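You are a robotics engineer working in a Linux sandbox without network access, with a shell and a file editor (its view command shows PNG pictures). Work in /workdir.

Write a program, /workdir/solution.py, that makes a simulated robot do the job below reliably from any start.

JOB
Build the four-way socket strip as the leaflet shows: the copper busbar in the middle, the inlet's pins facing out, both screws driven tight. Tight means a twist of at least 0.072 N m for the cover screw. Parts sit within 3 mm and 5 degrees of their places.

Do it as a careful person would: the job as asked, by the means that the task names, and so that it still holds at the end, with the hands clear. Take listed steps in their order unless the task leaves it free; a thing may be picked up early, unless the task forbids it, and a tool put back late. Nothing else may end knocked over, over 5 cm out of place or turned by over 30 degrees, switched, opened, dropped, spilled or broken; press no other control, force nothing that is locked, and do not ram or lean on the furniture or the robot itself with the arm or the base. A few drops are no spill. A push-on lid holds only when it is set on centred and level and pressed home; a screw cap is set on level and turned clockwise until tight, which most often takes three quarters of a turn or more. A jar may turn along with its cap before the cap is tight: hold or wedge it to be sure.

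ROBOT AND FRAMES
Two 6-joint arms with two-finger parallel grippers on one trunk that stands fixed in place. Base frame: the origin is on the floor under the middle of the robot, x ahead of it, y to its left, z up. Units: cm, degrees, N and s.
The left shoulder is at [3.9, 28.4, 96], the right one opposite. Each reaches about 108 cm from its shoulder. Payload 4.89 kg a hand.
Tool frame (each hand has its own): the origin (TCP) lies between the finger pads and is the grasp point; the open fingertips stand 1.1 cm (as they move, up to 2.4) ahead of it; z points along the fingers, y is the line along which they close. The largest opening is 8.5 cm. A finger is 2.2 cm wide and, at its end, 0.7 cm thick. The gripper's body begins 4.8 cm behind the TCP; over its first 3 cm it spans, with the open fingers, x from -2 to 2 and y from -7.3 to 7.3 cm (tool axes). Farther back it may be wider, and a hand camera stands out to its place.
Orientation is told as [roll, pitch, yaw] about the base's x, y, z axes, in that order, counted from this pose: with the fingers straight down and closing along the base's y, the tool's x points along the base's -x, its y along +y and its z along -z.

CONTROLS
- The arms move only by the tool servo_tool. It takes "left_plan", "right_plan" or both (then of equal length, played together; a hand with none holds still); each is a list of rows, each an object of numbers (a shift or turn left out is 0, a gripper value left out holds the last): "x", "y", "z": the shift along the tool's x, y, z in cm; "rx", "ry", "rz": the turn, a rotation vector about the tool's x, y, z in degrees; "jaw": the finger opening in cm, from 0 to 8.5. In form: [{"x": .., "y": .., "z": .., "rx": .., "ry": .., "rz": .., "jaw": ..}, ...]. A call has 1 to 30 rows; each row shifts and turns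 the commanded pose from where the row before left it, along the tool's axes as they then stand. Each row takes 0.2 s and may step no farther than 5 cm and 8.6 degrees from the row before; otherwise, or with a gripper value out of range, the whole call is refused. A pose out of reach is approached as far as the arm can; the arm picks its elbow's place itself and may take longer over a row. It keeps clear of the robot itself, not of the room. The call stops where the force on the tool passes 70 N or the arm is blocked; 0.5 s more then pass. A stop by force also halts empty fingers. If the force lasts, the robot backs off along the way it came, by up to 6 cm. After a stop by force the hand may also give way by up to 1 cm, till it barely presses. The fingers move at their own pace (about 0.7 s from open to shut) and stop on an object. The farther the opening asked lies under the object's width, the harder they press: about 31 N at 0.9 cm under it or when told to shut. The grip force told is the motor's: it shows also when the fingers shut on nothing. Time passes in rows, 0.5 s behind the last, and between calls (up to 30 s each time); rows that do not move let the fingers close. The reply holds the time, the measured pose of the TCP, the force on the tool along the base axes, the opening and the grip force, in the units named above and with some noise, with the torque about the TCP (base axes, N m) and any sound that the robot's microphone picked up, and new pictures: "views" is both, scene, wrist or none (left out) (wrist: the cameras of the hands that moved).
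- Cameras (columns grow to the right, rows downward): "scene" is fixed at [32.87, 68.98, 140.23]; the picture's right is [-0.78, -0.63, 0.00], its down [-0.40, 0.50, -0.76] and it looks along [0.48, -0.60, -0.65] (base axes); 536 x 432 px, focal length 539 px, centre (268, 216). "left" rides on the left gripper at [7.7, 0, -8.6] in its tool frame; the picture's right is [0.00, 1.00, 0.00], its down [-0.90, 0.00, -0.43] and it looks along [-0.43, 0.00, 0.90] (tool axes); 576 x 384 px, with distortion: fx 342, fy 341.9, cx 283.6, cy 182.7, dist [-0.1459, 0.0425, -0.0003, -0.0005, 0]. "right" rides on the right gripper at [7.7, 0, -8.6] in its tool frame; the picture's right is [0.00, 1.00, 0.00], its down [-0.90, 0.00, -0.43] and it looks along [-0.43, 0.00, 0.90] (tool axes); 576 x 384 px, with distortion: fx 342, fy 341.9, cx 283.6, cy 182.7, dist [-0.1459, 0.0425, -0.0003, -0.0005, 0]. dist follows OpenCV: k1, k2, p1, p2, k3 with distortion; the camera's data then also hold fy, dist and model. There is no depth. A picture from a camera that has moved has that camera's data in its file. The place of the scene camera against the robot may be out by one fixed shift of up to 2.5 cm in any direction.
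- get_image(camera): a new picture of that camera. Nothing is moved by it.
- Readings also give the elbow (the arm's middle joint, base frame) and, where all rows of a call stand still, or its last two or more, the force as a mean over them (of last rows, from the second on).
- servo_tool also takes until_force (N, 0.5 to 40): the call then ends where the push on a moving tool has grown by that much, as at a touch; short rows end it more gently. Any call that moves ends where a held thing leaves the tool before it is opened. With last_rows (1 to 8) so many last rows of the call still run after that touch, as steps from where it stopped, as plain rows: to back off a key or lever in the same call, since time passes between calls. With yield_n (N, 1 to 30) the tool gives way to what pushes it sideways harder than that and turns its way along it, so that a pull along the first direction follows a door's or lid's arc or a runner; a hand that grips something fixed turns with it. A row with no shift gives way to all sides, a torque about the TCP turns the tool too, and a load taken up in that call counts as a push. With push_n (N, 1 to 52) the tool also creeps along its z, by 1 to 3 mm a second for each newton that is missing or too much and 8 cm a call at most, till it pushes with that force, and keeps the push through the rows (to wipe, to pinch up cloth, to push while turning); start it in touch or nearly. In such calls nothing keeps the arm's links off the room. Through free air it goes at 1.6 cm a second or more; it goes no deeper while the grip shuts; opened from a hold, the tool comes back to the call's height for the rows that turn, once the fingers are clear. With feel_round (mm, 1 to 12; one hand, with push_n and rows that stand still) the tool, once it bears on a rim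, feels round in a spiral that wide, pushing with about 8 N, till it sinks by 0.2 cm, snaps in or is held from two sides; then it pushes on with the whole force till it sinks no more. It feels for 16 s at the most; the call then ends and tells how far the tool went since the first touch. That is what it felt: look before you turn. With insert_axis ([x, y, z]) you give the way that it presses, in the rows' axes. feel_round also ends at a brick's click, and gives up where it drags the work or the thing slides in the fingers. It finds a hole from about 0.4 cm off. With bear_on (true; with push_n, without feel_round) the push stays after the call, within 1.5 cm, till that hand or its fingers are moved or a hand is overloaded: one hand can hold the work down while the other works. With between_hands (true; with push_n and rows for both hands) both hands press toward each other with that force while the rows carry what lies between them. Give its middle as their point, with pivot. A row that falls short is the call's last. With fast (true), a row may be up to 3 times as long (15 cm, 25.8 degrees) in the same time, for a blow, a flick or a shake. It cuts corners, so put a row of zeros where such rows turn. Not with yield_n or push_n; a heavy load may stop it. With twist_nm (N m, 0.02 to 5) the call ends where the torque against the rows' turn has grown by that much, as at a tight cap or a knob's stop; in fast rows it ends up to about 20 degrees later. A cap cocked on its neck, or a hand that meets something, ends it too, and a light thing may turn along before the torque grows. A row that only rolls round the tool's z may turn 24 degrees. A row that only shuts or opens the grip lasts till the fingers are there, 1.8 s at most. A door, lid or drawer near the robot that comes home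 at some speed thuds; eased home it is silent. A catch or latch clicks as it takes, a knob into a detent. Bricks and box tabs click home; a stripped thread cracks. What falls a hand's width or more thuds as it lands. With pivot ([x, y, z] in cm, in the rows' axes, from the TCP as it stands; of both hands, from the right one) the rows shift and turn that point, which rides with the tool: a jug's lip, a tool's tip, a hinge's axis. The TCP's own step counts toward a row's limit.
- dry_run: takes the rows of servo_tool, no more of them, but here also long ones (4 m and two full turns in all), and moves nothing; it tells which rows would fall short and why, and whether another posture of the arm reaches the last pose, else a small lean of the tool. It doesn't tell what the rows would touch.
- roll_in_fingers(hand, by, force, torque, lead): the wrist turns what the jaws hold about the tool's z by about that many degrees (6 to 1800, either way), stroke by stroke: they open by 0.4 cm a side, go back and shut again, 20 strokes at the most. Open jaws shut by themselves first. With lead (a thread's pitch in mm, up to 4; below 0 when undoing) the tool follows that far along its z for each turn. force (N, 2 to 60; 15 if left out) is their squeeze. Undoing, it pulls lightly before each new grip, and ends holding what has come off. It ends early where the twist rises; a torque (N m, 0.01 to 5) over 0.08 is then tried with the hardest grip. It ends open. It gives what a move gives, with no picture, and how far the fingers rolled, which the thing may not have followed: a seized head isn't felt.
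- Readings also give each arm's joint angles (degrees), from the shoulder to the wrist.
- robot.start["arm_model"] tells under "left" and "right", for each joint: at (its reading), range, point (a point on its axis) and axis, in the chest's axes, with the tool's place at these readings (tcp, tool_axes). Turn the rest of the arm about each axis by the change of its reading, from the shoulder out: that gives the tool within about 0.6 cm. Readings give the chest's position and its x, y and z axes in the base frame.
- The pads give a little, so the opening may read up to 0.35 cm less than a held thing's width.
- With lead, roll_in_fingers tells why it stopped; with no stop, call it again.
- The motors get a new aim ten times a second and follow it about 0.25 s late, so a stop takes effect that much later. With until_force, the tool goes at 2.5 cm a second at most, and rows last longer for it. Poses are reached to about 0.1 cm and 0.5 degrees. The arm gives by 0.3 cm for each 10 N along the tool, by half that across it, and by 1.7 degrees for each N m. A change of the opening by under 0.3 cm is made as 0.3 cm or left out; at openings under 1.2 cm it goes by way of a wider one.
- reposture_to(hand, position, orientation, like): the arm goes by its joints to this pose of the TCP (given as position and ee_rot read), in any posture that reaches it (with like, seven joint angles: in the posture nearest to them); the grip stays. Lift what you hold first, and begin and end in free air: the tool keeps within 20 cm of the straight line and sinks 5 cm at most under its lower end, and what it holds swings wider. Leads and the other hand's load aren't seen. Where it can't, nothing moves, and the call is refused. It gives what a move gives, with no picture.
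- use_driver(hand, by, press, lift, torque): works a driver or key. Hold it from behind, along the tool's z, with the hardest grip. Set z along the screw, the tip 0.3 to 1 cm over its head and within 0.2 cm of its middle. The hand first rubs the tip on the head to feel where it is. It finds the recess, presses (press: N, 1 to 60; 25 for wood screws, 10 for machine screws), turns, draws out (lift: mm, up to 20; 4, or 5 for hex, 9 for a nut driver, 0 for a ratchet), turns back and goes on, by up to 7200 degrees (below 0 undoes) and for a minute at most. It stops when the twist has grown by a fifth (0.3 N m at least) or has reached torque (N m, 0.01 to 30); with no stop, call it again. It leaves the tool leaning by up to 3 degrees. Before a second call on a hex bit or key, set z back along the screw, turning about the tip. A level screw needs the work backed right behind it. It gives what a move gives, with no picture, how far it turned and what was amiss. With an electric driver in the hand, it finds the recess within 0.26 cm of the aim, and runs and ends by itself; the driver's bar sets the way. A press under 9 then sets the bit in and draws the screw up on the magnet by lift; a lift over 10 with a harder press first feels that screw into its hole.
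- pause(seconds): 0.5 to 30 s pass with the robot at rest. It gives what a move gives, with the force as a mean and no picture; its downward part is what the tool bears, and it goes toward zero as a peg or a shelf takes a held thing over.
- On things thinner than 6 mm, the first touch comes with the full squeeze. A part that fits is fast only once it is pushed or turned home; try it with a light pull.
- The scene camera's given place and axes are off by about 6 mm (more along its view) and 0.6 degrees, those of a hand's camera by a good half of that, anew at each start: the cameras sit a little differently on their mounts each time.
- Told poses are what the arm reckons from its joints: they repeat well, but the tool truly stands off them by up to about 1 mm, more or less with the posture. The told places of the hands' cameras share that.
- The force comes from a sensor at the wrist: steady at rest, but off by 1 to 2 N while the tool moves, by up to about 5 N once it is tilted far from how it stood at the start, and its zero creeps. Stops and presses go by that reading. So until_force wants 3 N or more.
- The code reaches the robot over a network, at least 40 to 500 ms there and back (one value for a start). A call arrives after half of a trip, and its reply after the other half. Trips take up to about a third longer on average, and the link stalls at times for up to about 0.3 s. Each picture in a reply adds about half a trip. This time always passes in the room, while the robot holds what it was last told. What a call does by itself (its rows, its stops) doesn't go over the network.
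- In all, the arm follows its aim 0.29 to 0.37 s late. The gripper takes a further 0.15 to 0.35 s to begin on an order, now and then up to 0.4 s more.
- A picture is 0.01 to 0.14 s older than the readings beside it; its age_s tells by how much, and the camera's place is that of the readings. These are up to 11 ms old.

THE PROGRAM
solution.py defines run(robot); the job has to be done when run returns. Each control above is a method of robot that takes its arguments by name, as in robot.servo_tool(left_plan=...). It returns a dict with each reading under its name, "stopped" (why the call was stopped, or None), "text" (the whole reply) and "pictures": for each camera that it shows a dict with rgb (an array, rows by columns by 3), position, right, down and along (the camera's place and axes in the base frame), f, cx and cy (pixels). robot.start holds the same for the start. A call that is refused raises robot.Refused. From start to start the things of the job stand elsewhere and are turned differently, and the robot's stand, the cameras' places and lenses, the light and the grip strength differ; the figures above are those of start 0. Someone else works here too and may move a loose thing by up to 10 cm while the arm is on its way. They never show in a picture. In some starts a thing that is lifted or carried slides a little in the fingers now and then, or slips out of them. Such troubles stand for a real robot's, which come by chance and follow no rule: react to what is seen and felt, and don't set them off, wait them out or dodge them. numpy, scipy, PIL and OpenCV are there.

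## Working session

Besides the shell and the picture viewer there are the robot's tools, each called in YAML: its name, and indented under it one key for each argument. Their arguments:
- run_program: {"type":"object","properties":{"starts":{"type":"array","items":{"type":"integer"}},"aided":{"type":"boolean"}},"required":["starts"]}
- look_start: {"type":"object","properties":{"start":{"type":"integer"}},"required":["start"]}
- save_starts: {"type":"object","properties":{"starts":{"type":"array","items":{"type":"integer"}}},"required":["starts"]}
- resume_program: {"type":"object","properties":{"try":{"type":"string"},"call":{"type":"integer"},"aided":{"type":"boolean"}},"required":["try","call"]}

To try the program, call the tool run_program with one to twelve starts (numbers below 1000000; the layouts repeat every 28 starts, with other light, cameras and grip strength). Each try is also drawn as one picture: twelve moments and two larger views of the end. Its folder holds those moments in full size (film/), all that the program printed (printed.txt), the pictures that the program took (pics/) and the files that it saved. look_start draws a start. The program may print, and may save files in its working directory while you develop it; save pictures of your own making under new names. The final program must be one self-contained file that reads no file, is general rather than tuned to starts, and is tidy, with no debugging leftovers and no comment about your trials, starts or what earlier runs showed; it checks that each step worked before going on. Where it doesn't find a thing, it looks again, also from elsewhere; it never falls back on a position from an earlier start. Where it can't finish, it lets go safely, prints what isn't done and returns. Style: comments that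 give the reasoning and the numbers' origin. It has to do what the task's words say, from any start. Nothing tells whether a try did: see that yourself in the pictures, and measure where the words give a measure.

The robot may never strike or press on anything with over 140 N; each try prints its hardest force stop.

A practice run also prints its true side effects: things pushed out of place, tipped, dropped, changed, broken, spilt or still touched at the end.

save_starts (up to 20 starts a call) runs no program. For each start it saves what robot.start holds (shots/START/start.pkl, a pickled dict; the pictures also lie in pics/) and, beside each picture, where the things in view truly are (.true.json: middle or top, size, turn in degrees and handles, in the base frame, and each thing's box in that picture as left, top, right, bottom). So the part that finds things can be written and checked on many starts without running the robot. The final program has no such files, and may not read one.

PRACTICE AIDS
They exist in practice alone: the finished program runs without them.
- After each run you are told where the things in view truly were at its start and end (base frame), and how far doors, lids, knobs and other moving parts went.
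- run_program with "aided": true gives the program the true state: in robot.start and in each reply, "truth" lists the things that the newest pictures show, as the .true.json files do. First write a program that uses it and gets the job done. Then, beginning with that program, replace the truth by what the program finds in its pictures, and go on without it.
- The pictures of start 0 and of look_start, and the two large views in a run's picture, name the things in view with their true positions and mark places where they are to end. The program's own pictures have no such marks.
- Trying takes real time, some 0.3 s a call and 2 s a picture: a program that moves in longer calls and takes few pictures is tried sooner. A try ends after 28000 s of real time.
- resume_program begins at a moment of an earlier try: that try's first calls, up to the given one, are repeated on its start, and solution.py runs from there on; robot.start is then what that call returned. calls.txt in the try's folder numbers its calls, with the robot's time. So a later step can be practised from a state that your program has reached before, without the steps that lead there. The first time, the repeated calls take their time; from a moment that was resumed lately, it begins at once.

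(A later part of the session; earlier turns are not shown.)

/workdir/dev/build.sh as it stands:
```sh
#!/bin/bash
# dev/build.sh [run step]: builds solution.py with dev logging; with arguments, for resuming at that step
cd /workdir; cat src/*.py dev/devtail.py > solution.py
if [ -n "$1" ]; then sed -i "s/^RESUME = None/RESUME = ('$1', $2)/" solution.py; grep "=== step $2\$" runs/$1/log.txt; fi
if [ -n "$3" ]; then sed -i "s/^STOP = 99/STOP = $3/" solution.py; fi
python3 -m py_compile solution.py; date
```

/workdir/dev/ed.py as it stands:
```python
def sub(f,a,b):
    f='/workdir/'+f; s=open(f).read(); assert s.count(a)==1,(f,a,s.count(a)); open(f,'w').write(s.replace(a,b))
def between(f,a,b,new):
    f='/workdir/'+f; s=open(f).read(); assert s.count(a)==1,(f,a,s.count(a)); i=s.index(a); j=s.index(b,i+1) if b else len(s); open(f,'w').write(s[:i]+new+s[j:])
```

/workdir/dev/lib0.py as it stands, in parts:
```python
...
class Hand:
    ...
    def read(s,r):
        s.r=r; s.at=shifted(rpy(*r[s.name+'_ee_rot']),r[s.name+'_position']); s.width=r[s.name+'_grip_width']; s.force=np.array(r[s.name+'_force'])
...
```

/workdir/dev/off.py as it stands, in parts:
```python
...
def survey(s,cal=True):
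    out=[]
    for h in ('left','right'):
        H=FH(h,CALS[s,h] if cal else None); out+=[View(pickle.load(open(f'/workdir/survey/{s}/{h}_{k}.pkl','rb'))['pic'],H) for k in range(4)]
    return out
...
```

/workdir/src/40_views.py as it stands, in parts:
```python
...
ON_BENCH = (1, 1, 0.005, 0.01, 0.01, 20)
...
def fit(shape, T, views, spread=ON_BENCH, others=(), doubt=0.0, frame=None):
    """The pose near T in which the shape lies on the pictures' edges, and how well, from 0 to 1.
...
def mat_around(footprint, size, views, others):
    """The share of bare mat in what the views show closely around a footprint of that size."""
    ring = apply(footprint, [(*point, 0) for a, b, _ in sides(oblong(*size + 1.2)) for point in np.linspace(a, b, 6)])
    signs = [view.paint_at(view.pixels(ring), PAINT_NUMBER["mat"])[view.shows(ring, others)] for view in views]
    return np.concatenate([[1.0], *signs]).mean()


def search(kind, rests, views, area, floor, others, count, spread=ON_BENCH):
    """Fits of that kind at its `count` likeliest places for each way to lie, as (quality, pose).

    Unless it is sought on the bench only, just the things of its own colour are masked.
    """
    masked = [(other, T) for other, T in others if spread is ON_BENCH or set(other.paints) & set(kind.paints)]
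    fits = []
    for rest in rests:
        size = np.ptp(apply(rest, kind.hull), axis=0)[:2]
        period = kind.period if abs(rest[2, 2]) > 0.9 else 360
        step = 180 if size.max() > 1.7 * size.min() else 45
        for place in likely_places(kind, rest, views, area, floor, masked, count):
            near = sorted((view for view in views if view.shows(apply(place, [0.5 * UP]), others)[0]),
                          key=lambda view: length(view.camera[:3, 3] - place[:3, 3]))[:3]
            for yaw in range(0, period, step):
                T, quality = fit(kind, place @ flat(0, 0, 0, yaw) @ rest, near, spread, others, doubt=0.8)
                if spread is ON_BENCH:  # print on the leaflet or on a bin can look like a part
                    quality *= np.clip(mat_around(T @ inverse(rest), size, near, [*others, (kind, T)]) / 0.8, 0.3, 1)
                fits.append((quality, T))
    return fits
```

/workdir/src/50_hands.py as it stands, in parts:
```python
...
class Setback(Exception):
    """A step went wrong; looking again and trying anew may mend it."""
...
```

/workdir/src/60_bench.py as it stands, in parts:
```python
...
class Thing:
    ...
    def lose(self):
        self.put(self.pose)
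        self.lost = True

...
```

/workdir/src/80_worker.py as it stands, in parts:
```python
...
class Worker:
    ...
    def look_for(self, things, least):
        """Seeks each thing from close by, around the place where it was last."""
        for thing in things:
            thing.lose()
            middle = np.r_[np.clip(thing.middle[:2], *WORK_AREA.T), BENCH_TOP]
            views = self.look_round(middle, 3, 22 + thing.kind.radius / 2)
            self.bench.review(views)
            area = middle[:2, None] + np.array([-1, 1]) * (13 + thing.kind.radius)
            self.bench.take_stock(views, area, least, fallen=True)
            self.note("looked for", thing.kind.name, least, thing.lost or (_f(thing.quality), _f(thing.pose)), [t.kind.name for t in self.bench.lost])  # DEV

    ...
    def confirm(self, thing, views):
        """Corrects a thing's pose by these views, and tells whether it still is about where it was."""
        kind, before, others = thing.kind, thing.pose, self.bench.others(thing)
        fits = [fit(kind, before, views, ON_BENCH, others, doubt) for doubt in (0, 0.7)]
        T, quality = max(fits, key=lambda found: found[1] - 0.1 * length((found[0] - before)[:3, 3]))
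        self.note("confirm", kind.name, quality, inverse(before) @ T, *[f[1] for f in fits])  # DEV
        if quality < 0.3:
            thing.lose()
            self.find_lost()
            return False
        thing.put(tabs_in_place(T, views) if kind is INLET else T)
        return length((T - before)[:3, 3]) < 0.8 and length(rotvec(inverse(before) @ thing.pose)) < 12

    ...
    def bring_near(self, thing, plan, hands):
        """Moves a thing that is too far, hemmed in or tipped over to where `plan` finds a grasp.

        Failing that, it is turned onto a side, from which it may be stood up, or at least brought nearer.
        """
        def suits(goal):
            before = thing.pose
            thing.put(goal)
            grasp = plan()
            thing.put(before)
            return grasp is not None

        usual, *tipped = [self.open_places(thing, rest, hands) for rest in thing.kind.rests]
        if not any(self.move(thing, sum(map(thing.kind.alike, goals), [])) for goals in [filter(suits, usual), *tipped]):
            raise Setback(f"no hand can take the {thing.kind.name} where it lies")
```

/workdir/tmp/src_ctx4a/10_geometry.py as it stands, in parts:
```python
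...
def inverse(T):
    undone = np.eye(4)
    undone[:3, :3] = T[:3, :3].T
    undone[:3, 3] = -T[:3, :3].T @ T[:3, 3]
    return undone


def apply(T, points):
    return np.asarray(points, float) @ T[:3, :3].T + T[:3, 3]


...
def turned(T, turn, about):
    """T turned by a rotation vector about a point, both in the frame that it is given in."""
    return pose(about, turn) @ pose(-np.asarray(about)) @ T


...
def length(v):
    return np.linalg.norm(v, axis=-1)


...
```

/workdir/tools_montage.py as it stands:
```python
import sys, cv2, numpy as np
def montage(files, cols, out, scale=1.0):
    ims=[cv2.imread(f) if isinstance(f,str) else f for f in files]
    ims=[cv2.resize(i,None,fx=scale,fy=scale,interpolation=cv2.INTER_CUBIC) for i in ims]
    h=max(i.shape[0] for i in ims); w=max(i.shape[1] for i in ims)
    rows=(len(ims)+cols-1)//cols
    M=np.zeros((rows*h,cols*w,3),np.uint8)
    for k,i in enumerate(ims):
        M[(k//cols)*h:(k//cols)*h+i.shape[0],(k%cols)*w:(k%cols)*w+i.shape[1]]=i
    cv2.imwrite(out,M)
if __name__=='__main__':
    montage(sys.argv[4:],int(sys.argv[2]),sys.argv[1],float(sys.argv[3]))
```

View /workdir/tmp/a.png

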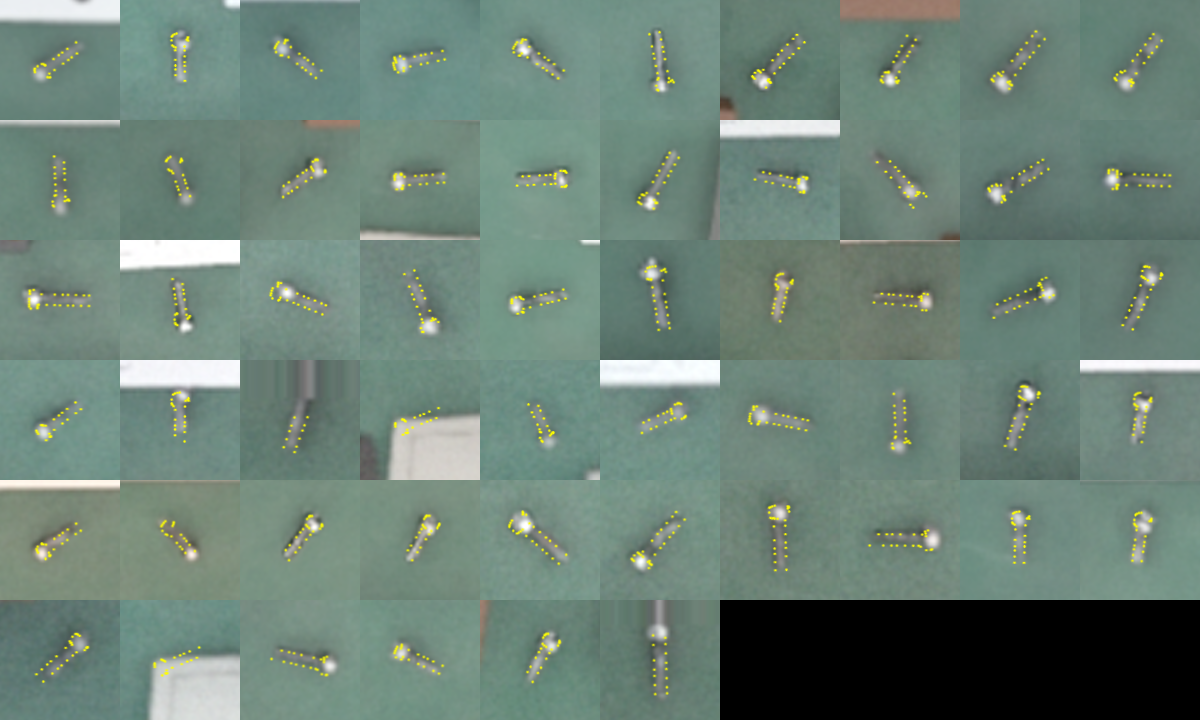

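```bash
cd /workdir && export OMP_NUM_THREADS=1 OPENBLAS_NUM_THREADS=1 && python3 - <<'E'
import sys; sys.path.insert(0,'dev')
from ed import *
sub('src/40_views.py',"quality *= np.clip(mat_around(T @ inverse(rest), size, near, [*others, (kind, T)]) / 0.8, 0.3, 1)",
"quality *= np.interp(mat_around(T @ inverse(rest), size, near, [*others, (kind, T)]), (0.5, 0.85), (0.2, 1))")
sub('src/80_worker.py',"""        fits = [fit(kind, before, views, ON_BENCH, others, doubt) for doubt in (0, 0.7)]
        T, quality = max(fits, key=lambda found: found[1] - 0.1 * length((found[0] - before)[:3, 3]))
""","""        fits = [fit(kind, before, views, ON_BENCH, others, doubt) for doubt in (0, 0.7)]
        if kind is SCREW:  # from afar its ends are easily mixed up
            fits.append(fit(kind, turned(before, 180 * UP, thing.middle), views, ON_BENCH, others, 0.7))
        T, quality = max(fits, key=lambda found: found[1] - 0.1 * length(apply(found[0], kind.middle) - thing.middle))
""")
sub('src/80_worker.py',"""            raise Setback(f"no hand can take the {thing.kind.name} where it lies")""","""            thing.lose()
            raise Setback(f"no hand can take the {thing.kind.name} where it lies")""")
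E
(python3 dev/t1.py 16 24 5 > tmp/o1.txt 2>&1 &) ; python3 dev/t1.py 25 15 4; sleep 3; cat tmp/o1.txt; dev/build.sh
```

```text
25 33s ['busbar rack', 'screw block', 'copper busbar', 'brass busbar', 'brass busbar'] screw 43 shutt 39 shutt 38 screw 27
     MISS brass busbar [61.4, 28.2, 74.8] [67.6 89. ]
     MISS copper busbar [85.7, 13.7, 74.8] [86.8  9. ]
     MISS brass busbar [68.8, 24.0, 75.2] [ 72.9 -90. ]
15 26s ['screw block', 'shutter'] screw 37 shutt 42 rocke 38
     MISS safety shutter [60.6, -4.2, 74.5] [5.4 4.3]
4 27s [] busba 37 screw 40 shutt 32 rocke 42 pilot 35
26 44s (shr:r-42s30>41) (bae:r0>8) cov:r10 scr:r55 (scw:r-15>34) scr:r55
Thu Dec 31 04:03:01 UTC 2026
```

```bash
cd /workdir && export OMP_NUM_THREADS=1 OPENBLAS_NUM_THREADS=1 && cat > tmp/d5.py <<'E'
exec(open('/workdir/dev/off.py').read())
ims=[]
for s in (25,20):
    vs=survey(s)
    for v in (vs[0],vs[5]):
        m=PAINT_TABLE[0,v.colours]
        ims.append(np.hstack([v.picture['rgb'][:,:,::-1],np.dstack([np.uint8(m*255)]*3)]))
cv2.imwrite('tmp/a.png',cv2.resize(np.vstack(ims),None,fx=.7,fy=.7,interpolation=cv2.INTER_AREA))
E
python3 tmp/d5.py
```

```text
(no output)
```

View /workdir/tmp/a.png

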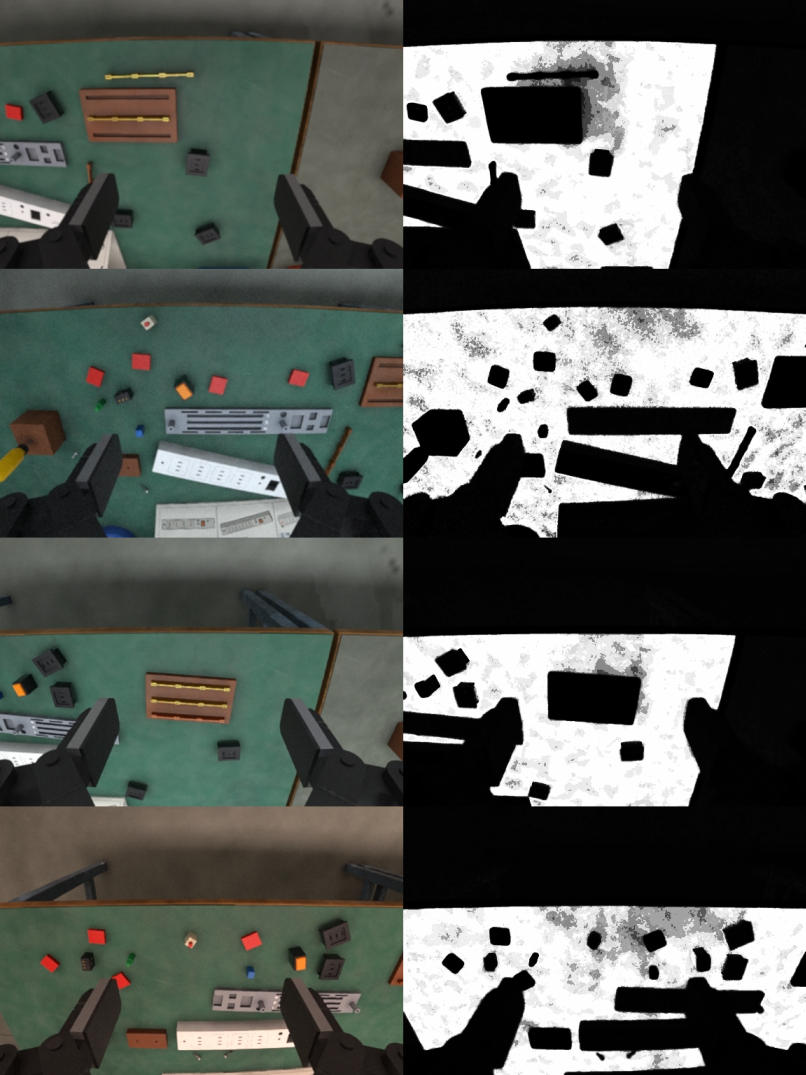

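```bash
cd /workdir && export OMP_NUM_THREADS=1 OPENBLAS_NUM_THREADS=1 && python3 - <<'E'
import sys; sys.path.insert(0,'dev')
from ed import *
sub('src/40_views.py',"return np.concatenate([[1.0], *signs]).mean()","return np.mean(np.concatenate([[1.0], *signs]) > 0.08)")
sub('src/40_views.py',"if spread is ON_BENCH:  # print on the leaflet or on a bin can look like a part","if kind is SCREW and spread is ON_BENCH:  # the edges of the leaflet and of labels look like one")
E
(python3 dev/t1.py 16 24 5 20 > tmp/o3.txt 2>&1 &) ; python3 dev/t1.py 25 15 4 9; sleep 3; cat tmp/o3.txt; dev/build.sh
```

```text
25 25s [] screw 43 screw 31
15 23s [] screw 37 rocke 38
4 23s [] screw 40 rocke 42 pilot 35
9 22s [] 
16 24s ['screw'] screw 44
24 25s [] screw 28
5 22s [] screw 38
20 20s [] 
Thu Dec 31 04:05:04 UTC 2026
```

run_program:
  starts: [0,3,6,9]

```text
start 0: the program ran to its end; ended at 1732 s after 602 calls; force stops 0; side effects: none; picture: runs/020_start0/film.png
truly, at the start (base frame, cm): strip base middle [76.9, 6.6, 75.7], turned -95.0 degrees; brass busbar middle [64.5, 37.6, 75.2], turned -92.0 degrees; copper busbar middle [85.8, 28.8, 74.8], turned 176.0 degrees; brass busbar middle [68.1, 37.6, 75.2], turned -92.0 degrees; socket insert middle [80.8, 46.0, 75.1], turned 136.0 degrees; safety shutter middle [67.9, -41.9, 74.5], turned -32.0 degrees; socket insert middle [84.9, 36.0, 75.1], turned 180.0 degrees; safety shutter middle [62.6, 7.9, 74.5], turned -84.0 degrees; socket insert middle [68.8, 16.4, 75.1], turned 10.0 degrees; safety shutter middle [105.0, -25.4, 74.5], turned -93.0 degrees; socket insert middle [94.5, 35.2, 75.1], turned -29.0 degrees; safety shutter middle [76.5, -22.0, 74.5], turned -64.0 degrees; power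 inlet middle [69.5, -35.9, 75.2], turned -32.0 degrees; overload cutout middle [81.6, -24.0, 75.8], turned 178.0 degrees; surge block middle [62.7, -6.9, 75.1], turned 127.0 degrees; rocker unit middle [61.2, -27.6, 75.9], turned -62.0 degrees
truly, at the end (base frame, cm): strip base middle [76.1, 6.7, 75.7], turned -95.0 degrees; socket insert middle [75.9, 4.1, 75.5], turned 85.0 degrees; safety shutter middle [76.3, 8.5, 76.9], turned 86.0 degrees; socket insert middle [75.2, -4.7, 75.5], turned 85.0 degrees; safety shutter middle [75.2, -4.8, 76.9], turned -95.0 degrees; socket insert middle [75.6, -0.3, 75.5], turned 85.0 degrees; safety shutter middle [76.0, 4.0, 76.9], turned -95.0 degrees; socket insert middle [76.3, 8.5, 75.5], turned -94.0 degrees; safety shutter middle [75.6, -0.3, 76.9], turned -95.0 degrees; power inlet middle [69.5, -35.9, 75.2], turned -32.0 degrees; surge block middle [62.7, -6.9, 75.1], turned 127.0 degrees; rocker unit middle [61.2, -27.6, 75.9], turned -62.0 degrees; pilot lens middle [68.6, -17.5, 75.8], turned 27.0 degrees; strip cover middle [88.0, 6.1, 75.5], turned 88.0 degrees; cover screw middle [94.0, -2.3, 74.3], turned 120.0 degrees; bar holder middle [68.1, 37.6, 74.5], turned -91.0 degrees
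Giving up, since the shutter is not in the jaws as it should be. Not done: fitting the shutter, fitting the surge block, fitting the cutout, fitting the pilot lens, fitting the inlet, fitting the rocker, fitting the cover, fitting the screw, fitting the screw, driving the screw, driving the screw, putting the screwdriver back.
end 1732.1 602 198

start 3: the program ran to its end; ended at 1459 s after 603 calls; force stops 1, the hardest at 79 N; side effects: none; picture: runs/020_start3/film.png
truly, at the start (base frame, cm): strip base middle [76.9, -21.5, 75.7], turned -89.0 degrees; brass busbar middle [74.5, 12.0, 75.2], turned -71.0 degrees; copper busbar middle [81.3, 14.4, 75.2], turned -71.0 degrees; brass busbar middle [77.9, 13.2, 75.2], turned -71.0 degrees; socket insert middle [65.6, 2.1, 75.1], turned 160.0 degrees; safety shutter middle [67.6, -30.3, 74.5], turned 114.0 degrees; socket insert middle [91.7, 9.4, 75.1], turned 4.0 degrees; safety shutter middle [101.1, -36.5, 74.5], turned -52.0 degrees; socket insert middle [65.3, -6.1, 75.1], turned -17.0 degrees; safety shutter middle [66.8, -62.6, 74.5], turned -139.0 degrees; socket insert middle [64.2, 23.6, 75.1], turned 38.0 degrees; safety shutter middle [62.1, -36.6, 74.5], turned -54.0 degrees; power inlet middle [60.7, -28.0, 75.2], turned -77.0 degrees; overload cutout middle [81.4, -41.0, 75.8], turned 29.0 degrees; surge block middle [69.6, -40.9, 75.1], turned 37.0 degrees; rocker unit middle [76.1, -46.0, 75.9], turned 10.0 degrees
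truly, at the end (base frame, cm): strip base middle [76.3, -21.7, 75.7], turned -89.0 degrees; brass busbar middle [75.0, -26.5, 75.2], turned -89.0 degrees; socket insert middle [76.6, -33.1, 75.5], turned 91.0 degrees; safety shutter middle [76.6, -33.1, 76.9], turned 91.0 degrees; socket insert middle [76.3, -24.3, 75.5], turned -89.0 degrees; safety shutter middle [76.3, -24.3, 76.9], turned -89.0 degrees; socket insert middle [76.4, -28.7, 75.5], turned 91.0 degrees; safety shutter middle [76.3, -19.8, 76.9], turned -88.0 degrees; socket insert middle [76.3, -19.9, 75.5], turned 92.0 degrees; safety shutter middle [76.4, -28.7, 76.9], turned -89.0 degrees; power inlet middle [60.7, -28.0, 75.2], turned -77.0 degrees; overload cutout middle [81.4, -41.0, 75.8], turned 29.0 degrees; surge block middle [69.6, -40.9, 75.1], turned 37.0 degrees; rocker unit middle [76.1, -46.0, 75.9], turned 10.0 degrees; pilot lens middle [76.4, -53.1, 75.8], turned 71.0 degrees; strip cover middle [88.3, -17.7, 75.5], turned -93.0 degrees
Giving up, since the shutter is not in the jaws as it should be. Not done: fitting the shutter, fitting the surge block, fitting the cutout, fitting the pilot lens, fitting the inlet, fitting the rocker, fitting the cover, fitting the screw, fitting the screw, driving the screw, driving the screw, putting the screwdriver back.
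end 1459.0 603 162

start 6: the program ran to its end; ended at 2767 s after 1117 calls; force stops 1, the hardest at 138 N; side effects: none; picture: runs/020_start6/film.png
truly, at the start (base frame, cm): strip base middle [81.4, -1.5, 75.7], turned -92.0 degrees; brass busbar middle [65.4, 24.2, 75.2], turned -80.0 degrees; copper busbar middle [91.7, 44.7, 74.8], turned 75.0 degrees; brass busbar middle [68.9, 24.8, 75.2], turned -80.0 degrees; socket insert middle [89.0, 20.2, 75.1], turned -159.0 degrees; safety shutter middle [70.8, -32.3, 74.5], turned 112.0 degrees; socket insert middle [83.7, 43.1, 75.1], turned -57.0 degrees; safety shutter middle [69.9, -20.4, 74.5], turned -89.0 degrees; socket insert middle [66.0, 8.1, 75.1], turned 61.0 degrees; safety shutter middle [73.9, 10.8, 74.5], turned 57.0 degrees; socket insert middle [92.4, 28.0, 75.1], turned -100.0 degrees; safety shutter middle [81.5, -21.9, 74.5], turned -78.0 degrees; power inlet middle [69.4, -37.5, 75.2], turned -18.0 degrees; overload cutout middle [87.7, -2.9, 75.8], turned 79.0 degrees; surge block middle [85.9, -22.2, 75.1], turned 39.0 degrees; rocker unit middle [70.5, -25.8, 75.9], turned -165.0 degrees
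truly, at the end (base frame, cm): strip base middle [73.1, -6.0, 75.7], turned -89.0 degrees; socket insert middle [73.1, -4.2, 75.5], turned -90.0 degrees; socket insert middle [73.2, -8.5, 75.5], turned -89.0 degrees; power inlet middle [72.9, 9.1, 75.6], turned -89.0 degrees; rocker unit middle [73.0, 3.2, 76.3], turned -90.0 degrees; strip cover middle [73.5, -6.0, 76.5], turned -89.0 degrees; cover screw middle [101.9, -18.5, 74.3], turned 157.0 degrees; cover screw middle [98.8, -31.9, 74.3], turned -102.0 degrees
Giving up, since the cover is nowhere to be seen. Not done: fitting the cover, fitting the screw, fitting the screw, driving the screw, driving the screw, putting the screwdriver back.
end 2767.2 1117 332

start 9: the program ran to its end; ended at 1681 s after 729 calls; force stops 0; side effects: none; picture: runs/020_start9/film.png
truly, at the start (base frame, cm): strip base middle [74.6, -8.1, 75.7], turned -92.0 degrees; brass busbar middle [66.6, 23.5, 75.2], turned -85.0 degrees; copper busbar middle [82.1, 14.6, 74.8], turned 33.0 degrees; brass busbar middle [70.2, 23.8, 75.2], turned -85.0 degrees; socket insert middle [64.6, 4.9, 75.1], turned 34.0 degrees; safety shutter middle [59.1, -19.0, 74.5], turned -175.0 degrees; socket insert middle [90.3, 38.4, 75.1], turned -6.0 degrees; safety shutter middle [99.3, -30.3, 74.5], turned -120.0 degrees; socket insert middle [59.7, 18.0, 75.1], turned 1.0 degrees; safety shutter middle [80.3, -28.9, 74.5], turned 93.0 degrees; socket insert middle [82.1, 25.7, 75.1], turned -164.0 degrees; safety shutter middle [63.0, -36.8, 74.5], turned -122.0 degrees; power inlet middle [71.6, -29.2, 75.2], turned -159.0 degrees; overload cutout middle [65.8, -46.6, 75.8], turned 161.0 degrees; surge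 block middle [72.8, -41.9, 75.1], turned 57.0 degrees; rocker unit middle [58.8, -31.0, 75.9], turned -166.0 degrees
truly, at the end (base frame, cm): strip base middle [74.3, -7.7, 75.7], turned -92.0 degrees; power inlet middle [74.8, 7.3, 75.6], turned -91.0 degrees; overload cutout middle [73.4, 4.5, 76.3], turned -92.0 degrees; rocker unit middle [74.6, 1.5, 76.3], turned -92.0 degrees; strip cover middle [74.4, -7.8, 76.4], turned -92.0 degrees; cover screw middle [81.3, -19.6, 74.3], turned 145.0 degrees; cover screw middle [74.4, -1.2, 78.5], turned -32.0 degrees
Giving up, since the screw could not be taken. Not done: fitting the screw, fitting the screw, driving the screw, driving the screw, putting the screwdriver back.
end 1681.0 729 204
```

```bash
cd /workdir && cut -c1-230 runs/020_start3/log.txt | grep -v "plan \|settled" | head -150
```

```text
75s c30 p14 calibrated right 0.92 [-0.17 -0.11 -0.44 | 0.4 0.1 0.1] [76.79 -21.50 74.00 | -0.0 -0.0 -89.1] [0.14 0.02 0.07 | 0.0 0.0 0.0]
104s c43 p20 calibrated left 0.95 [0.19 -0.15 0.30 | 0.2 0.3 0.3] [76.90 -21.45 74.00 | -0.0 -0.0 -89.0] [-0.02 0.04 0.00 | 0.0 0.0 0.0]
104s c43 p20 missing ['screw']
185s c66 p31 looked for screw 0.30 ('0.58', '[82.78 -36.19 74.20 | 30.6 81.8 -33.0]') []
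185s c66 p31 === step 1
196s c69 p32 confirm brass busbar 0.59 [0.00 0.12 -0.00 | -0.0 0.0 -0.4] 0.40 0.59
204s c73 p32 gripped brass busbar 0.15 0.22 [0.01 0.02 -0.05 | -0.1 0.2 -0.4]
210s c76 p33 held brass busbar 0.68 [0.08 0.01 0.00 | -0.0 -0.0 0.1] 0.72 [0.10 0.01 0.13 | -0.0 -2.2 0.1]
210s c76 p33 confirm base 0.96 [0.09 -0.02 0.00 | -0.0 -0.0 0.2] 0.96 0.96
214s c79 p34 held brass busbar 0.64 [0.10 -0.01 0.00 | -0.0 0.0 0.1] 0.65 [0.10 -0.01 0.04 | -0.0 0.4 0.1]
214s c79 p34 confirm base 0.97 [-0.04 0.02 0.00 | 0.0 -0.0 -0.0] 0.97 0.97
225s c84 p34 touch gap 0.68 [0.07 -0.08 -0.68 | 0.1 -0.0 -0.0] [0.1, -0.9, 0.6]
228s c85 p34    >> the right tool went since the first touch: [-0.11, 0.0, -0.6]
228s c85 p34    >> stopped in row 3 (right hand): it sank and bears again, or is held from two sides; the commanded pose is now the measured one
229s c86 p34 felt 0.01 [0.08 0.02 -0.01 | 0.2 0.2 -0.5] [0.8, -0.2, -0.2]
246s c94 p37 confirm base 0.84 [-0.00 -0.15 0.00 | 0.0 -0.0 0.4] 0.84 0.84
246s c94 p37 inspect brass busbar 0.82 [0.05 0.03 -0.04 | 0.5 0.1 0.1] True 0.81 0.82
246s c94 p37 === step 2
257s c97 p38 confirm brass busbar 0.77 [-0.02 0.15 -0.00 | 0.0 0.0 -0.2] 0.54 0.77
265s c101 p38 gripped brass busbar 0.15 0.22 [0.01 -0.05 0.01 | 0.1 0.2 -0.1]
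267s c102 p38    >> stopped in row 6 (right hand): the held thing left the tool; the commanded pose is now the measured one
267s c102 p38 SETBACK stopped in row 6 (right hand): the held thing left the tool; the commanded pose is now the measured one
292s c111 p41 looked for brass busbar 0.42 ('0.81', '[77.75 13.18 74.40 | -0.0 0.0 109.2]') []
304s c114 p42 confirm brass busbar 0.82 [-0.02 0.12 -0.00 | 0.0 0.0 -0.0] 0.82 0.82
312s c118 p42 gripped brass busbar 0.15 0.22 [0.07 0.00 0.02 | -0.0 0.2 -0.2]
317s c120 p42    >> stopped in row 11 (right hand): the held thing left the tool; the commanded pose is now the measured one
317s c120 p42 SETBACK stopped in row 11 (right hand): the held thing left the tool; the commanded pose is now the measured one
333s c128 p45 looked for brass busbar 0.42 True ['brass busbar']
392s c152 p56 looked for brass busbar 0.30 ('0.37', '[77.18 -3.05 75.09 | 0.3 0.5 99.6]') []
403s c155 p57 confirm brass busbar 0.48 [0.01 -0.01 -0.00 | 0.0 -0.0 -0.0] 0.48 0.47
411s c159 p57 gripped brass busbar 0.15 0.22 [-0.05 -0.03 -0.04 | 0.1 0.5 -0.1]
416s c162 p58 held brass busbar 0.60 [0.14 0.02 0.00 | -0.0 0.0 0.1] 0.64 [0.13 0.01 0.07 | -0.0 -1.7 0.1]
416s c162 p58 confirm base 0.92 [-0.04 -0.03 0.00 | -0.0 -0.0 0.1] 0.92 0.92
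419s c165 p59 held brass busbar 0.60 [0.05 -0.01 -0.00 | -0.0 -0.0 -0.0] 0.66 [-0.02 -0.01 -0.01 | -0.0 -3.4 0.0]
419s c165 p59 confirm base 0.94 [0.01 0.02 0.00 | -0.0 -0.0 -0.0] 0.94 0.94
431s c170 p59 touch gap 0.53 [0.02 -0.09 -0.53 | 0.1 0.1 0.3] [0.1, -0.4, 0.9]
448s c171 p59    >> the right tool went since the first touch: [0.31, -0.14, -0.32]
450s c172 p59 felt 0.06 [0.28 -0.38 -0.07 | -0.2 1.3 0.5] [-0.5, 0.6, 0.3]
467s c180 p62 confirm base 0.80 [0.25 0.28 0.00 | -0.0 -0.0 -0.6] 0.25 0.80
467s c180 p62 inspect brass busbar 0.55 [0.02 -0.02 0.12 | -0.4 3.2 0.3] False 0.42 0.55
467s c180 p62 SETBACK the brass busbar does not sit as it should
482s c187 p65 looked for brass busbar 0.42 ('0.67', '[78.49 -30.85 74.81 | -3.2 2.4 91.1]') []
486s c189 p66 confirm brass busbar 0.69 [0.02 0.01 0.00 | 0.0 0.0 -0.0] 0.69 0.69
494s c193 p66 gripped brass busbar 0.15 0.22 [0.08 0.02 0.06 | -0.2 -0.2 -0.2]
498s c196 p67 held brass busbar 0.58 [0.13 -0.00 0.00 | -0.0 -0.0 0.1] 0.63 [0.02 -0.01 0.06 | -0.0 -6.4 0.1]
498s c196 p67 confirm base 0.92 [-0.02 -0.03 0.00 | -0.0 -0.0 0.0] 0.92 0.92
501s c199 p68 held brass busbar 0.61 [0.01 0.00 0.00 | -0.0 -0.0 0.0] 0.73 [-0.07 0.00 -0.02 | -0.0 -6.1 0.1]
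501s c199 p68 confirm base 0.94 [-0.01 0.01 0.00 | -0.0 -0.0 -0.0] 0.94 0.93
508s c202 p68 touch gap 0.70 [-0.05 0.03 -0.69 | -0.1 0.3 0.1] [-0.3, 0.0, 1.4]
517s c203 p68    >> the right tool went since the first touch: [0.14, -0.21, -0.77]
517s c203 p68    >> stopped in row 3 (right hand): it sank and bears again, or is held from two sides; the commanded pose is now the measured one
518s c204 p68 felt -0.07 [0.21 -0.17 0.05 | -0.4 -0.3 -0.2] [0.1, 0.3, 1.3]
536s c212 p71 confirm base 0.81 [0.07 0.02 0.00 | -0.0 -0.0 -0.0] 0.81 0.81
536s c212 p71 inspect brass busbar 0.78 [0.00 0.01 -0.02 | 0.3 0.2 0.2] True 0.77 0.78
536s c212 p71 === step 3
548s c215 p72 confirm copper busbar 0.78 [-0.06 0.26 -0.00 | 0.0 0.0 -0.5] 0.52 0.78
556s c219 p72 gripped copper busbar 0.15 0.22 [-0.01 0.01 -0.02 | 0.1 -0.4 0.4]
561s c222 p73 held copper busbar 0.26 [0.12 -0.01 0.00 | 0.0 -0.0 0.2] 0.22 [-0.14 -0.01 0.71 | 0.0 -0.6 0.1]
561s c222 p73 confirm base 0.89 [-0.12 -0.01 0.00 | -0.0 -0.0 0.1] 0.89 0.76
565s c225 p74 held copper busbar 0.27 [0.13 -0.01 0.00 | 0.0 -0.0 0.2] 0.27 [0.08 -0.01 0.09 | 0.0 -0.3 0.1]
565s c225 p74 confirm base 0.82 [0.04 -0.00 0.00 | -0.0 -0.0 0.0] 0.82 0.82
580s c231 p74 touch gap -0.04 [0.05 -0.01 0.02 | 0.3 -0.2 0.2] [-0.4, 0.6, 0.9]
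596s c239 p77 confirm base 0.68 [0.07 -0.05 0.00 | -0.0 -0.0 -0.3] 0.68 0.68
596s c239 p77 inspect copper busbar 0.73 [0.02 0.01 -0.01 | -0.1 0.0 0.0] True 0.73 0.73
596s c239 p77 === step 4
605s c242 p78 confirm insert 0.56 [-0.09 -0.00 -0.00 | -0.0 0.0 -0.6] 0.56 0.55
614s c246 p78 gripped insert 4.68 4.70 [0.01 -0.05 0.04 | 0.1 -0.1 0.1]
621s c249 p79 held insert 0.56 [0.08 0.00 0.00 | 0.0 0.0 -0.0] 0.63 [0.09 0.00 0.02 | 0.0 -1.7 -0.0]
621s c249 p79 confirm base 0.94 [-0.02 -0.04 -0.00 | 0.0 -0.0 0.1] 0.94 0.94
624s c252 p80 held insert 0.59 [0.01 0.00 0.00 | 0.0 0.0 -0.0] 0.62 [-0.03 0.00 0.04 | 0.0 -0.2 -0.0]
624s c252 p80 confirm base 0.90 [-0.00 0.01 0.00 | -0.0 0.0 0.0] 0.90 0.75
628s c253 p80 touch gap 0.67 [-0.01 -0.04 -0.67 | 0.0 -0.1 -0.0] [0.4, 0.2, 1.3]
632s c254 p80    >> the right tool went since the first touch: [-0.06, -0.15, -0.69]
632s c254 p80    >> stopped in row 3 (right hand): it sank and bears again, or is held from two sides; the commanded pose is now the measured one
634s c255 p80 felt -0.03 [0.14 0.01 0.03 | -0.1 0.1 -0.2] [0.2, 0.1, 1.3]
651s c263 p83 confirm base 0.77 [-0.01 -0.16 0.00 | -0.0 -0.0 0.2] 0.77 0.77
651s c263 p83 inspect insert 0.73 [0.01 -0.03 -0.03 | 0.0 0.9 -0.1] True 0.73 0.73
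651s c263 p83 === step 5
663s c266 p84 confirm insert 0.70 [0.01 0.01 -0.00 | -0.0 0.0 0.4] 0.70 0.70
672s c270 p84 gripped insert 4.68 4.70 [-0.01 0.04 -0.01 | -0.4 0.1 -0.0]
678s c273 p85 held insert 0.55 [0.03 0.00 0.00 | -0.0 -0.0 0.0] 0.59 [-0.04 0.00 0.08 | -0.0 -0.6 0.0]
678s c273 p85 confirm base 0.86 [-0.05 0.18 0.00 | -0.0 0.0 0.1] 0.86 0.86
682s c276 p86 held insert 0.56 [-0.00 -0.00 0.00 | -0.0 -0.0 0.0] 0.52 [-0.28 -0.00 0.09 | -0.0 5.7 0.0]
682s c276 p86 confirm base 0.84 [-0.01 -0.01 0.00 | 0.0 -0.0 0.0] 0.84 0.84
690s c278 p86 touch gap -0.04 [0.06 -0.05 0.02 | -0.0 0.1 -0.0] [1.4, -0.9, 1.7]
716s c287 p89 confirm base 0.71 [0.07 -0.16 0.00 | -0.0 -0.0 -0.1] 0.71 0.71
716s c287 p89 inspect insert 0.67 [0.05 -0.05 -0.06 | -0.6 -0.8 -0.1] True 0.67 0.67
716s c287 p89 === step 6
728s c290 p90 confirm insert 0.68 [0.16 0.15 0.00 | 0.0 0.0 -0.3] 0.68 0.67
736s c294 p90 gripped insert 4.71 4.70 [-0.04 0.02 0.04 | -0.2 -0.0 -0.1]
742s c297 p91 held insert 0.10 [0.06 0.01 0.00 | 0.0 0.0 0.0] 0.39 [0.13 0.00 0.43 | -0.0 -9.8 0.0]
742s c297 p91 confirm base 0.75 [-0.03 0.00 -0.00 | 0.0 -0.0 0.1] 0.75 0.62
746s c300 p92 held insert 0.08 [-0.02 0.01 0.00 | 0.0 -0.0 0.0] 0.26 [-0.11 -0.00 0.38 | -0.0 20.8 -0.0]
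746s c300 p92 confirm base 0.71 [-0.00 -0.02 -0.00 | -0.0 0.0 0.1] 0.71 0.71
757s c306 p92 touch gap 0.93 [0.06 -0.01 -0.93 | 0.0 -0.1 -0.3] [0.0, -0.4, 0.6]
775s c307 p92    >> the right tool went since the first touch: [-0.33, -0.21, -0.05]
776s c308 p92 felt 0.88 [0.29 0.34 -0.88 | 0.1 0.1 0.0] [0.1, 0.7, 1.4]
779s c311 p93 held insert 0.06 [0.06 0.01 0.00 | 0.0 -0.0 -0.0] 0.22 [-0.07 -0.00 -0.09 | -0.0 25.4 0.0]
779s c311 p93 confirm base 0.49 [-1.55 -0.34 0.00 | -0.0 -0.0 -0.7] 0.17 0.49
781s c313 p94 held insert 0.06 [-0.05 -0.01 -0.00 | -0.0 -0.0 0.0] 0.17 [-0.08 -0.01 -0.62 | -0.0 2.0 0.0]
781s c313 p94 confirm base 0.64 [-0.02 -0.10 -0.00 | 0.0 0.0 0.4] 0.64 0.60
785s c316 p95 held insert 0.13 [0.15 -0.00 0.00 | -0.0 -0.0 0.0] 0.24 [-0.17 0.01 0.24 | -0.0 14.9 0.0]
785s c316 p95 confirm base 0.63 [0.01 -0.01 -0.00 | -0.0 -0.0 0.1] 0.63 0.59
787s c317 p95    >> stopped in row 5 (right hand): the force on the tool passed its limit at 79 N (the readings are from after the stop); the commanded pose is now the measured one
787s c317 p95 SETBACK stopped in row 5 (right hand): the force on the tool passed its limit at 79 N (the readings are from after the stop); the commanded pose is now the measured one
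799s c322 p95 set down 0.76
820s c330 p98 looked for insert 0.42 ('0.55', '[67.74 -22.06 74.00 | -0.0 -0.0 0.2]') []
833s c332 p99 confirm insert 0.54 [0.03 0.09 0.00 | -0.0 -0.0 -0.4] 0.54 0.54
842s c336 p99 gripped insert 4.68 4.70 [-0.02 -0.00 -0.02 | 0.0 0.2 0.1]
848s c339 p100 held insert 0.60 [0.08 0.01 0.00 | 0.0 0.0 -0.0] 0.63 [0.01 0.01 0.08 | 0.0 -0.5 0.0]
848s c339 p100 confirm base 0.51 [-0.03 0.06 -0.00 | -0.0 0.0 -0.2] 0.51 0.56
851s c342 p101 held insert 0.63 [-0.00 0.00 0.00 | -0.0 0.0 -0.0] 0.64 [-0.06 0.01 0.07 | 0.0 -0.4 0.0]
851s c342 p101 confirm base 0.52 [0.21 0.07 -0.00 | -0.0 -0.0 -0.3] 0.52 0.40
862s c348 p101 touch gap 1.15 [-0.07 0.21 -1.15 | -0.0 -0.2 0.2] [-0.3, -0.8, 2.1]
871s c349 p101    >> the right tool went since the first touch: [0.1, -0.09, -0.1]
871s c349 p101    >> stopped in row 3 (right hand): it sank and bears again, or is held from two sides; the commanded pose is now the measured one
873s c350 p101 felt 1.05 [-0.25 0.29 -1.05 | 0.3 -0.1 0.5] [0.0, 0.3, 1.0]
876s c353 p102 held insert 0.09 [-0.06 0.00 -0.00 | 0.0 -0.0 -0.0] 0.33 [-0.12 -0.01 -0.45 | 0.0 7.4 -0.0]
876s c353 p102 confirm base 0.63 [0.20 0.00 -0.00 | 0.0 -0.0 1.1] 0.62 0.63
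880s c356 p103 held insert 0.13 [-0.08 -0.00 0.00 | 0.0 0.0 -0.0] 0.28 [0.19 -0.01 0.21 | 0.0 -5.7 -0.0]
880s c356 p103 confirm base 0.55 [-0.23 -0.00 0.00 | -0.0 -0.0 -0.1] 0.55 0.55
889s c361 p103 touch gap 1.09 [-0.04 0.05 -1.09 | -0.2 0.0 0.0] [-0.3, 0.3, 1.0]
900s c362 p103    >> the right tool went since the first touch: [-0.36, -0.21, -0.54]
900s c362 p103    >> stopped in row 3 (right hand): it sank and bears again, or is held from two sides; the commanded pose is now the measured one
902s c363 p103 felt 0.56 [-0.29 -0.29 -0.56 | -3.0 1.5 4.4] [-0.6, 0.1, 1.8]
905s c366 p104 held insert 0.11 [-0.08 -0.00 -0.00 | 0.0 0.0 -0.0] 0.34 [-0.13 0.01 -0.35 | 0.0 3.4 -0.0]
905s c366 p104 confirm base 0.65 [1.30 -0.13 -0.00 | -0.0 -0.0 -0.8] 0.44 0.65
905s c366 p104 SETBACK the insert does not go into its seat
920s c371 p104 set down -0.28
940s c379 p107 looked for insert 0.42 ('0.55', '[67.72 -22.02 74.00 | -0.0 -0.0 0.1]') []
955s c381 p108 confirm insert 0.55 [0.00 0.03 -0.00 | -0.0 0.0 -0.5] 0.55 0.55
963s c385 p108 gripped insert 4.68 4.70 [-0.00 0.05 0.04 | -0.1 0.2 0.3]
969s c388 p109 held insert 0.59 [0.06 0.01 0.01 | -0.0 0.0 -0.0] 0.62 [-0.00 0.01 0.09 | 0.0 -0.3 0.0]
969s c388 p109 confirm base 0.82 [-0.05 -0.01 0.00 | 0.0 -0.0 -0.0] 0.82 0.82
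973s c391 p110 held insert 0.55 [-0.00 -0.00 0.00 | 0.0 0.0 -0.0] 0.57 [-0.15 0.00 0.06 | -0.0 5.4 0.0]
973s c391 p110 confirm base 0.80 [0.02 0.00 0.00 | 0.0 -0.0 0.0] 0.80 0.80
986s c397 p110 touch gap 0.68 [0.05 0.02 -0.68 | -0.1 -0.2 0.4] [0.1, 0.7, 1.4]
990s c398 p110    >> the right tool went since the first touch: [0.1, 0.19, -0.7]
990s c398 p110    >> stopped in row 3 (right hand): it sank and bears again, or is held from two sides; the commanded pose is now the measured one
992s c399 p110 felt -0.02 [0.23 0.13 0.02 | -0.0 -0.2 -0.2] [0.4, 0.1, 1.1]
1008s c407 p113 confirm base 0.65 [-0.01 0.00 -0.00 | -0.0 -0.0 -0.0] 0.65 0.65
1008s c407 p113 inspect insert 0.70 [0.02 -0.04 -0.07 | -0.5 -0.5 0.1] True 0.69 0.70
1008s c407 p113 === step 7
1012s c409 p114 confirm insert 0.67 [0.06 0.05 -0.00 | -0.0 0.0 -0.9] 0.67 0.67
1021s c413 p114 gripped insert 4.71 4.70 [0.06 0.02 0.04 | -0.1 -0.1 -0.1]
1027s c416 p115 held insert 0.35 [0.00 -0.00 0.00 | 0.0 0.0 -0.0] 0.55 [0.25 0.00 0.01 | 0.0 -0.3 -0.0]
1027s c416 p115 confirm base 0.74 [-0.16 0.03 0.00 | -0.0 0.0 -0.2] 0.67 0.74
1030s c419 p116 held insert 0.48 [0.00 0.00 0.00 | 0.0 0.0 -0.0] 0.48 [-0.00 0.00 0.01 | 0.0 0.3 -0.0]
1030s c419 p116 confirm base 0.73 [0.04 -0.09 0.00 | -0.0 -0.0 0.3] 0.71 0.73
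1042s c424 p116 touch gap 0.66 [0.02 0.00 -0.66 | 0.2 0.1 0.0] [0.1, 0.5, 1.2]
```

```bash
cd /workdir && cut -c1-200 runs/020_start3/log.txt | grep -v "plan \|settled" | tail -n +151 | head -60
```

```text
1048s c425 p116    >> the right tool went since the first touch: [0.0, -0.33, -0.7]
1048s c425 p116    >> stopped in row 3 (right hand): it sank and bears again, or is held from two sides; the commanded pose is now the measured one
1049s c426 p116 felt -0.06 [0.35 -0.00 0.06 | 0.2 -0.2 0.0] [0.1, 0.6, 1.4]
1066s c434 p119 confirm base 0.54 [0.13 -0.01 0.00 | -0.0 -0.0 -0.6] 0.53 0.54
1066s c434 p119 inspect insert 0.68 [-0.01 -0.03 -0.03 | -0.7 -0.5 0.5] True 0.67 0.68
1066s c434 p119 === step 8
1074s c437 p120 confirm shutter 0.93 [0.05 -0.04 -0.00 | -0.0 -0.0 -0.2] 0.93 0.93
1082s c441 p120 gripped shutter 3.01 3.00 [0.03 -0.05 -0.03 | 0.0 0.1 0.3]
1089s c444 p121 held shutter 0.25 [0.09 0.01 0.01 | 0.0 0.0 -0.0] 0.36 [-0.17 0.00 0.38 | -0.0 -2.5 -0.0]
1089s c444 p121 confirm base 0.83 [0.06 -0.06 0.00 | 0.0 -0.0 0.0] 0.83 0.69
1092s c447 p122 held shutter 0.36 [0.09 0.00 0.00 | 0.0 -0.0 -0.0] 0.36 [-0.13 0.00 0.34 | 0.0 -2.9 -0.0]
1092s c447 p122 confirm base 0.78 [0.01 -0.00 0.00 | -0.0 0.0 0.0] 0.78 0.51
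1096s c448 p122 touch gap 0.28 [-0.00 0.01 -0.28 | 0.1 -0.1 0.2] [-0.3, 0.4, 1.1]
1106s c449 p122    >> the right tool went since the first touch: [0.13, 0.01, -0.27]
1106s c449 p122    >> stopped in row 3 (right hand): it sank and bears again, or is held from two sides; the commanded pose is now the measured one
1108s c450 p122 felt 0.00 [-0.02 -0.14 -0.00 | -0.9 -0.5 -1.4] [-0.1, 0.5, 1.4]
1125s c458 p125 confirm base 0.72 [-0.06 -0.01 0.00 | 0.0 0.0 0.6] 0.72 0.72
1125s c458 p125 inspect shutter 0.91 [0.07 -0.03 -0.04 | 0.2 -0.3 0.5] True 0.91 0.90
1125s c458 p125 === step 9
1132s c460 p126 confirm shutter 0.92 [0.05 -0.07 -0.00 | -0.0 -0.0 -0.0] 0.92 0.92
1141s c464 p126 gripped shutter 2.60 2.60 [0.04 0.01 -0.01 | -0.2 0.4 -0.3]
1146s c467 p127 held shutter 0.32 [0.10 -0.00 0.00 | 0.0 0.0 0.0] 0.40 [-0.02 -0.01 0.20 | -0.0 -0.8 0.0]
1146s c467 p127 confirm base 0.68 [-0.03 0.03 -0.00 | 0.0 0.0 0.0] 0.68 0.68
1150s c470 p128 held shutter 0.39 [0.10 -0.00 0.00 | -0.0 -0.0 0.0] 0.41 [-0.09 -0.02 0.29 | -0.0 -1.8 0.0]
1150s c470 p128 confirm base 0.65 [-0.02 -0.02 0.00 | 0.0 0.0 -0.1] 0.65 0.65
1162s c475 p128 touch gap -0.02 [-0.03 -0.01 0.03 | -0.2 -0.0 0.0] [0.2, 0.0, 1.3]
1181s c483 p131 confirm base 0.68 [0.04 0.01 0.00 | -0.0 0.0 0.0] 0.68 0.68
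1181s c483 p131 inspect shutter 0.86 [0.03 0.07 -0.03 | 0.6 -0.8 -0.3] True 0.86 0.86
1181s c483 p131 === step 10
1184s c485 p132 confirm shutter 0.76 [-0.07 0.02 -0.00 | -0.0 -0.0 0.6] 0.76 0.74
1193s c489 p132 gripped shutter 3.01 3.00 [-0.02 0.06 0.04 | -0.1 -0.1 -0.0]
1198s c492 p133 held shutter 0.35 [0.23 0.00 0.01 | -0.0 -0.0 -0.0] 0.37 [-0.01 0.00 0.37 | 0.0 -2.8 -0.0]
1198s c492 p133 confirm base 0.87 [-0.10 -0.01 -0.00 | -0.0 -0.0 0.1] 0.87 0.70
1201s c495 p134 held shutter 0.04 [-0.13 -0.01 0.00 | -0.0 -0.0 0.0] 0.45 [0.59 -0.00 -0.88 | -0.0 -30.4 0.0]
1201s c495 p134 confirm base 0.71 [-0.03 0.06 -0.00 | -0.0 0.0 -0.2] 0.71 0.70
1213s c501 p134 touch gap 1.40 [0.69 -0.12 -1.22 | 0.3 0.2 -0.2] [0.8, -0.9, 4.4]
1222s c502 p134    >> the right tool went since the first touch: [0.0, -0.31, 0.01]
1222s c502 p134    >> stopped in row 3 (right hand): it sank and bears again, or is held from two sides; the commanded pose is now the measured one
1223s c503 p134 felt 1.42 [0.99 -0.06 -1.07 | 0.3 -0.8 -0.1] [1.1, 0.3, 1.1]
1226s c506 p135 held shutter 0.38 [-0.04 0.01 -0.00 | -0.0 -0.0 0.0] 0.53 [-0.39 -0.00 1.28 | -0.0 62.3 -0.0]
1226s c506 p135 confirm base 0.82 [0.37 -0.00 0.00 | 0.0 -0.0 0.5] 0.62 0.82
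1230s c509 p136 held shutter 0.40 [-0.04 0.00 -0.00 | -0.0 -0.0 0.0] 0.82 [-0.04 0.00 1.24 | -0.0 24.1 0.0]
1230s c509 p136 confirm base 0.78 [-0.01 0.00 0.00 | -0.0 -0.0 -0.1] 0.78 0.78
1239s c512 p136 touch gap -0.20 [-0.05 -0.03 0.20 | -0.0 0.0 0.1] [0.5, 0.5, 1.2]
1256s c520 p139 confirm base 0.72 [-0.02 -0.02 -0.00 | 0.0 -0.0 0.0] 0.71 0.72
1256s c520 p139 inspect shutter 0.92 [-0.01 0.08 -0.06 | -0.1 0.1 -0.1] True 0.92 0.92
1256s c520 p139 === step 11
1266s c523 p140 confirm shutter 0.79 [0.08 -0.05 -0.00 | 0.0 0.0 -0.0] 0.79 0.79
1274s c527 p140 gripped shutter 3.01 3.00 [-0.01 0.02 0.04 | -0.1 -0.3 -0.1]
1279s c530 p141 held shutter 0.31 [0.17 0.00 0.01 | -0.0 0.0 0.0] 0.31 [-0.05 0.00 0.05 | 0.0 -30.4 0.0]
1279s c530 p141 confirm base 0.78 [-0.18 -0.05 -0.00 | -0.0 0.0 0.1] 0.66 0.78
1282s c533 p142 held shutter 0.40 [0.17 0.01 0.00 | 0.0 -0.0 0.0] 0.31 [0.60 -0.00 -0.96 | 0.0 -23.1 0.0]
1282s c533 p142 confirm base 0.71 [-0.03 0.02 -0.00 | -0.0 0.0 -0.0] 0.71 0.70
1290s c537 p142    >> stopped in row 5 (right hand): the held thing left the tool; the commanded pose is now the measured one
1290s c537 p142 SETBACK stopped in row 5 (right hand): the held thing left the tool; the commanded pose is now the measured one
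1305s c545 p145 looked for shutter 0.42 ('0.71', '[75.62 -33.12 76.59 | -6.5 6.7 -88.0]') []
1310s c547 p146 confirm shutter 0.85 [-0.00 -0.01 -0.00 | -0.0 -0.1 0.5] 0.85 0.85
1319s c551 p146    >> stopped in row 1 (right hand): the held thing left the tool; the commanded pose is now the measured one
1319s c551 p146 SETBACK stopped in row 1 (right hand): the held thing left the tool; the commanded pose is now the measured one
1320s c552 p146    >> stopped in row 3 (right hand): the held thing left the tool; the commanded pose is now the measured one
```

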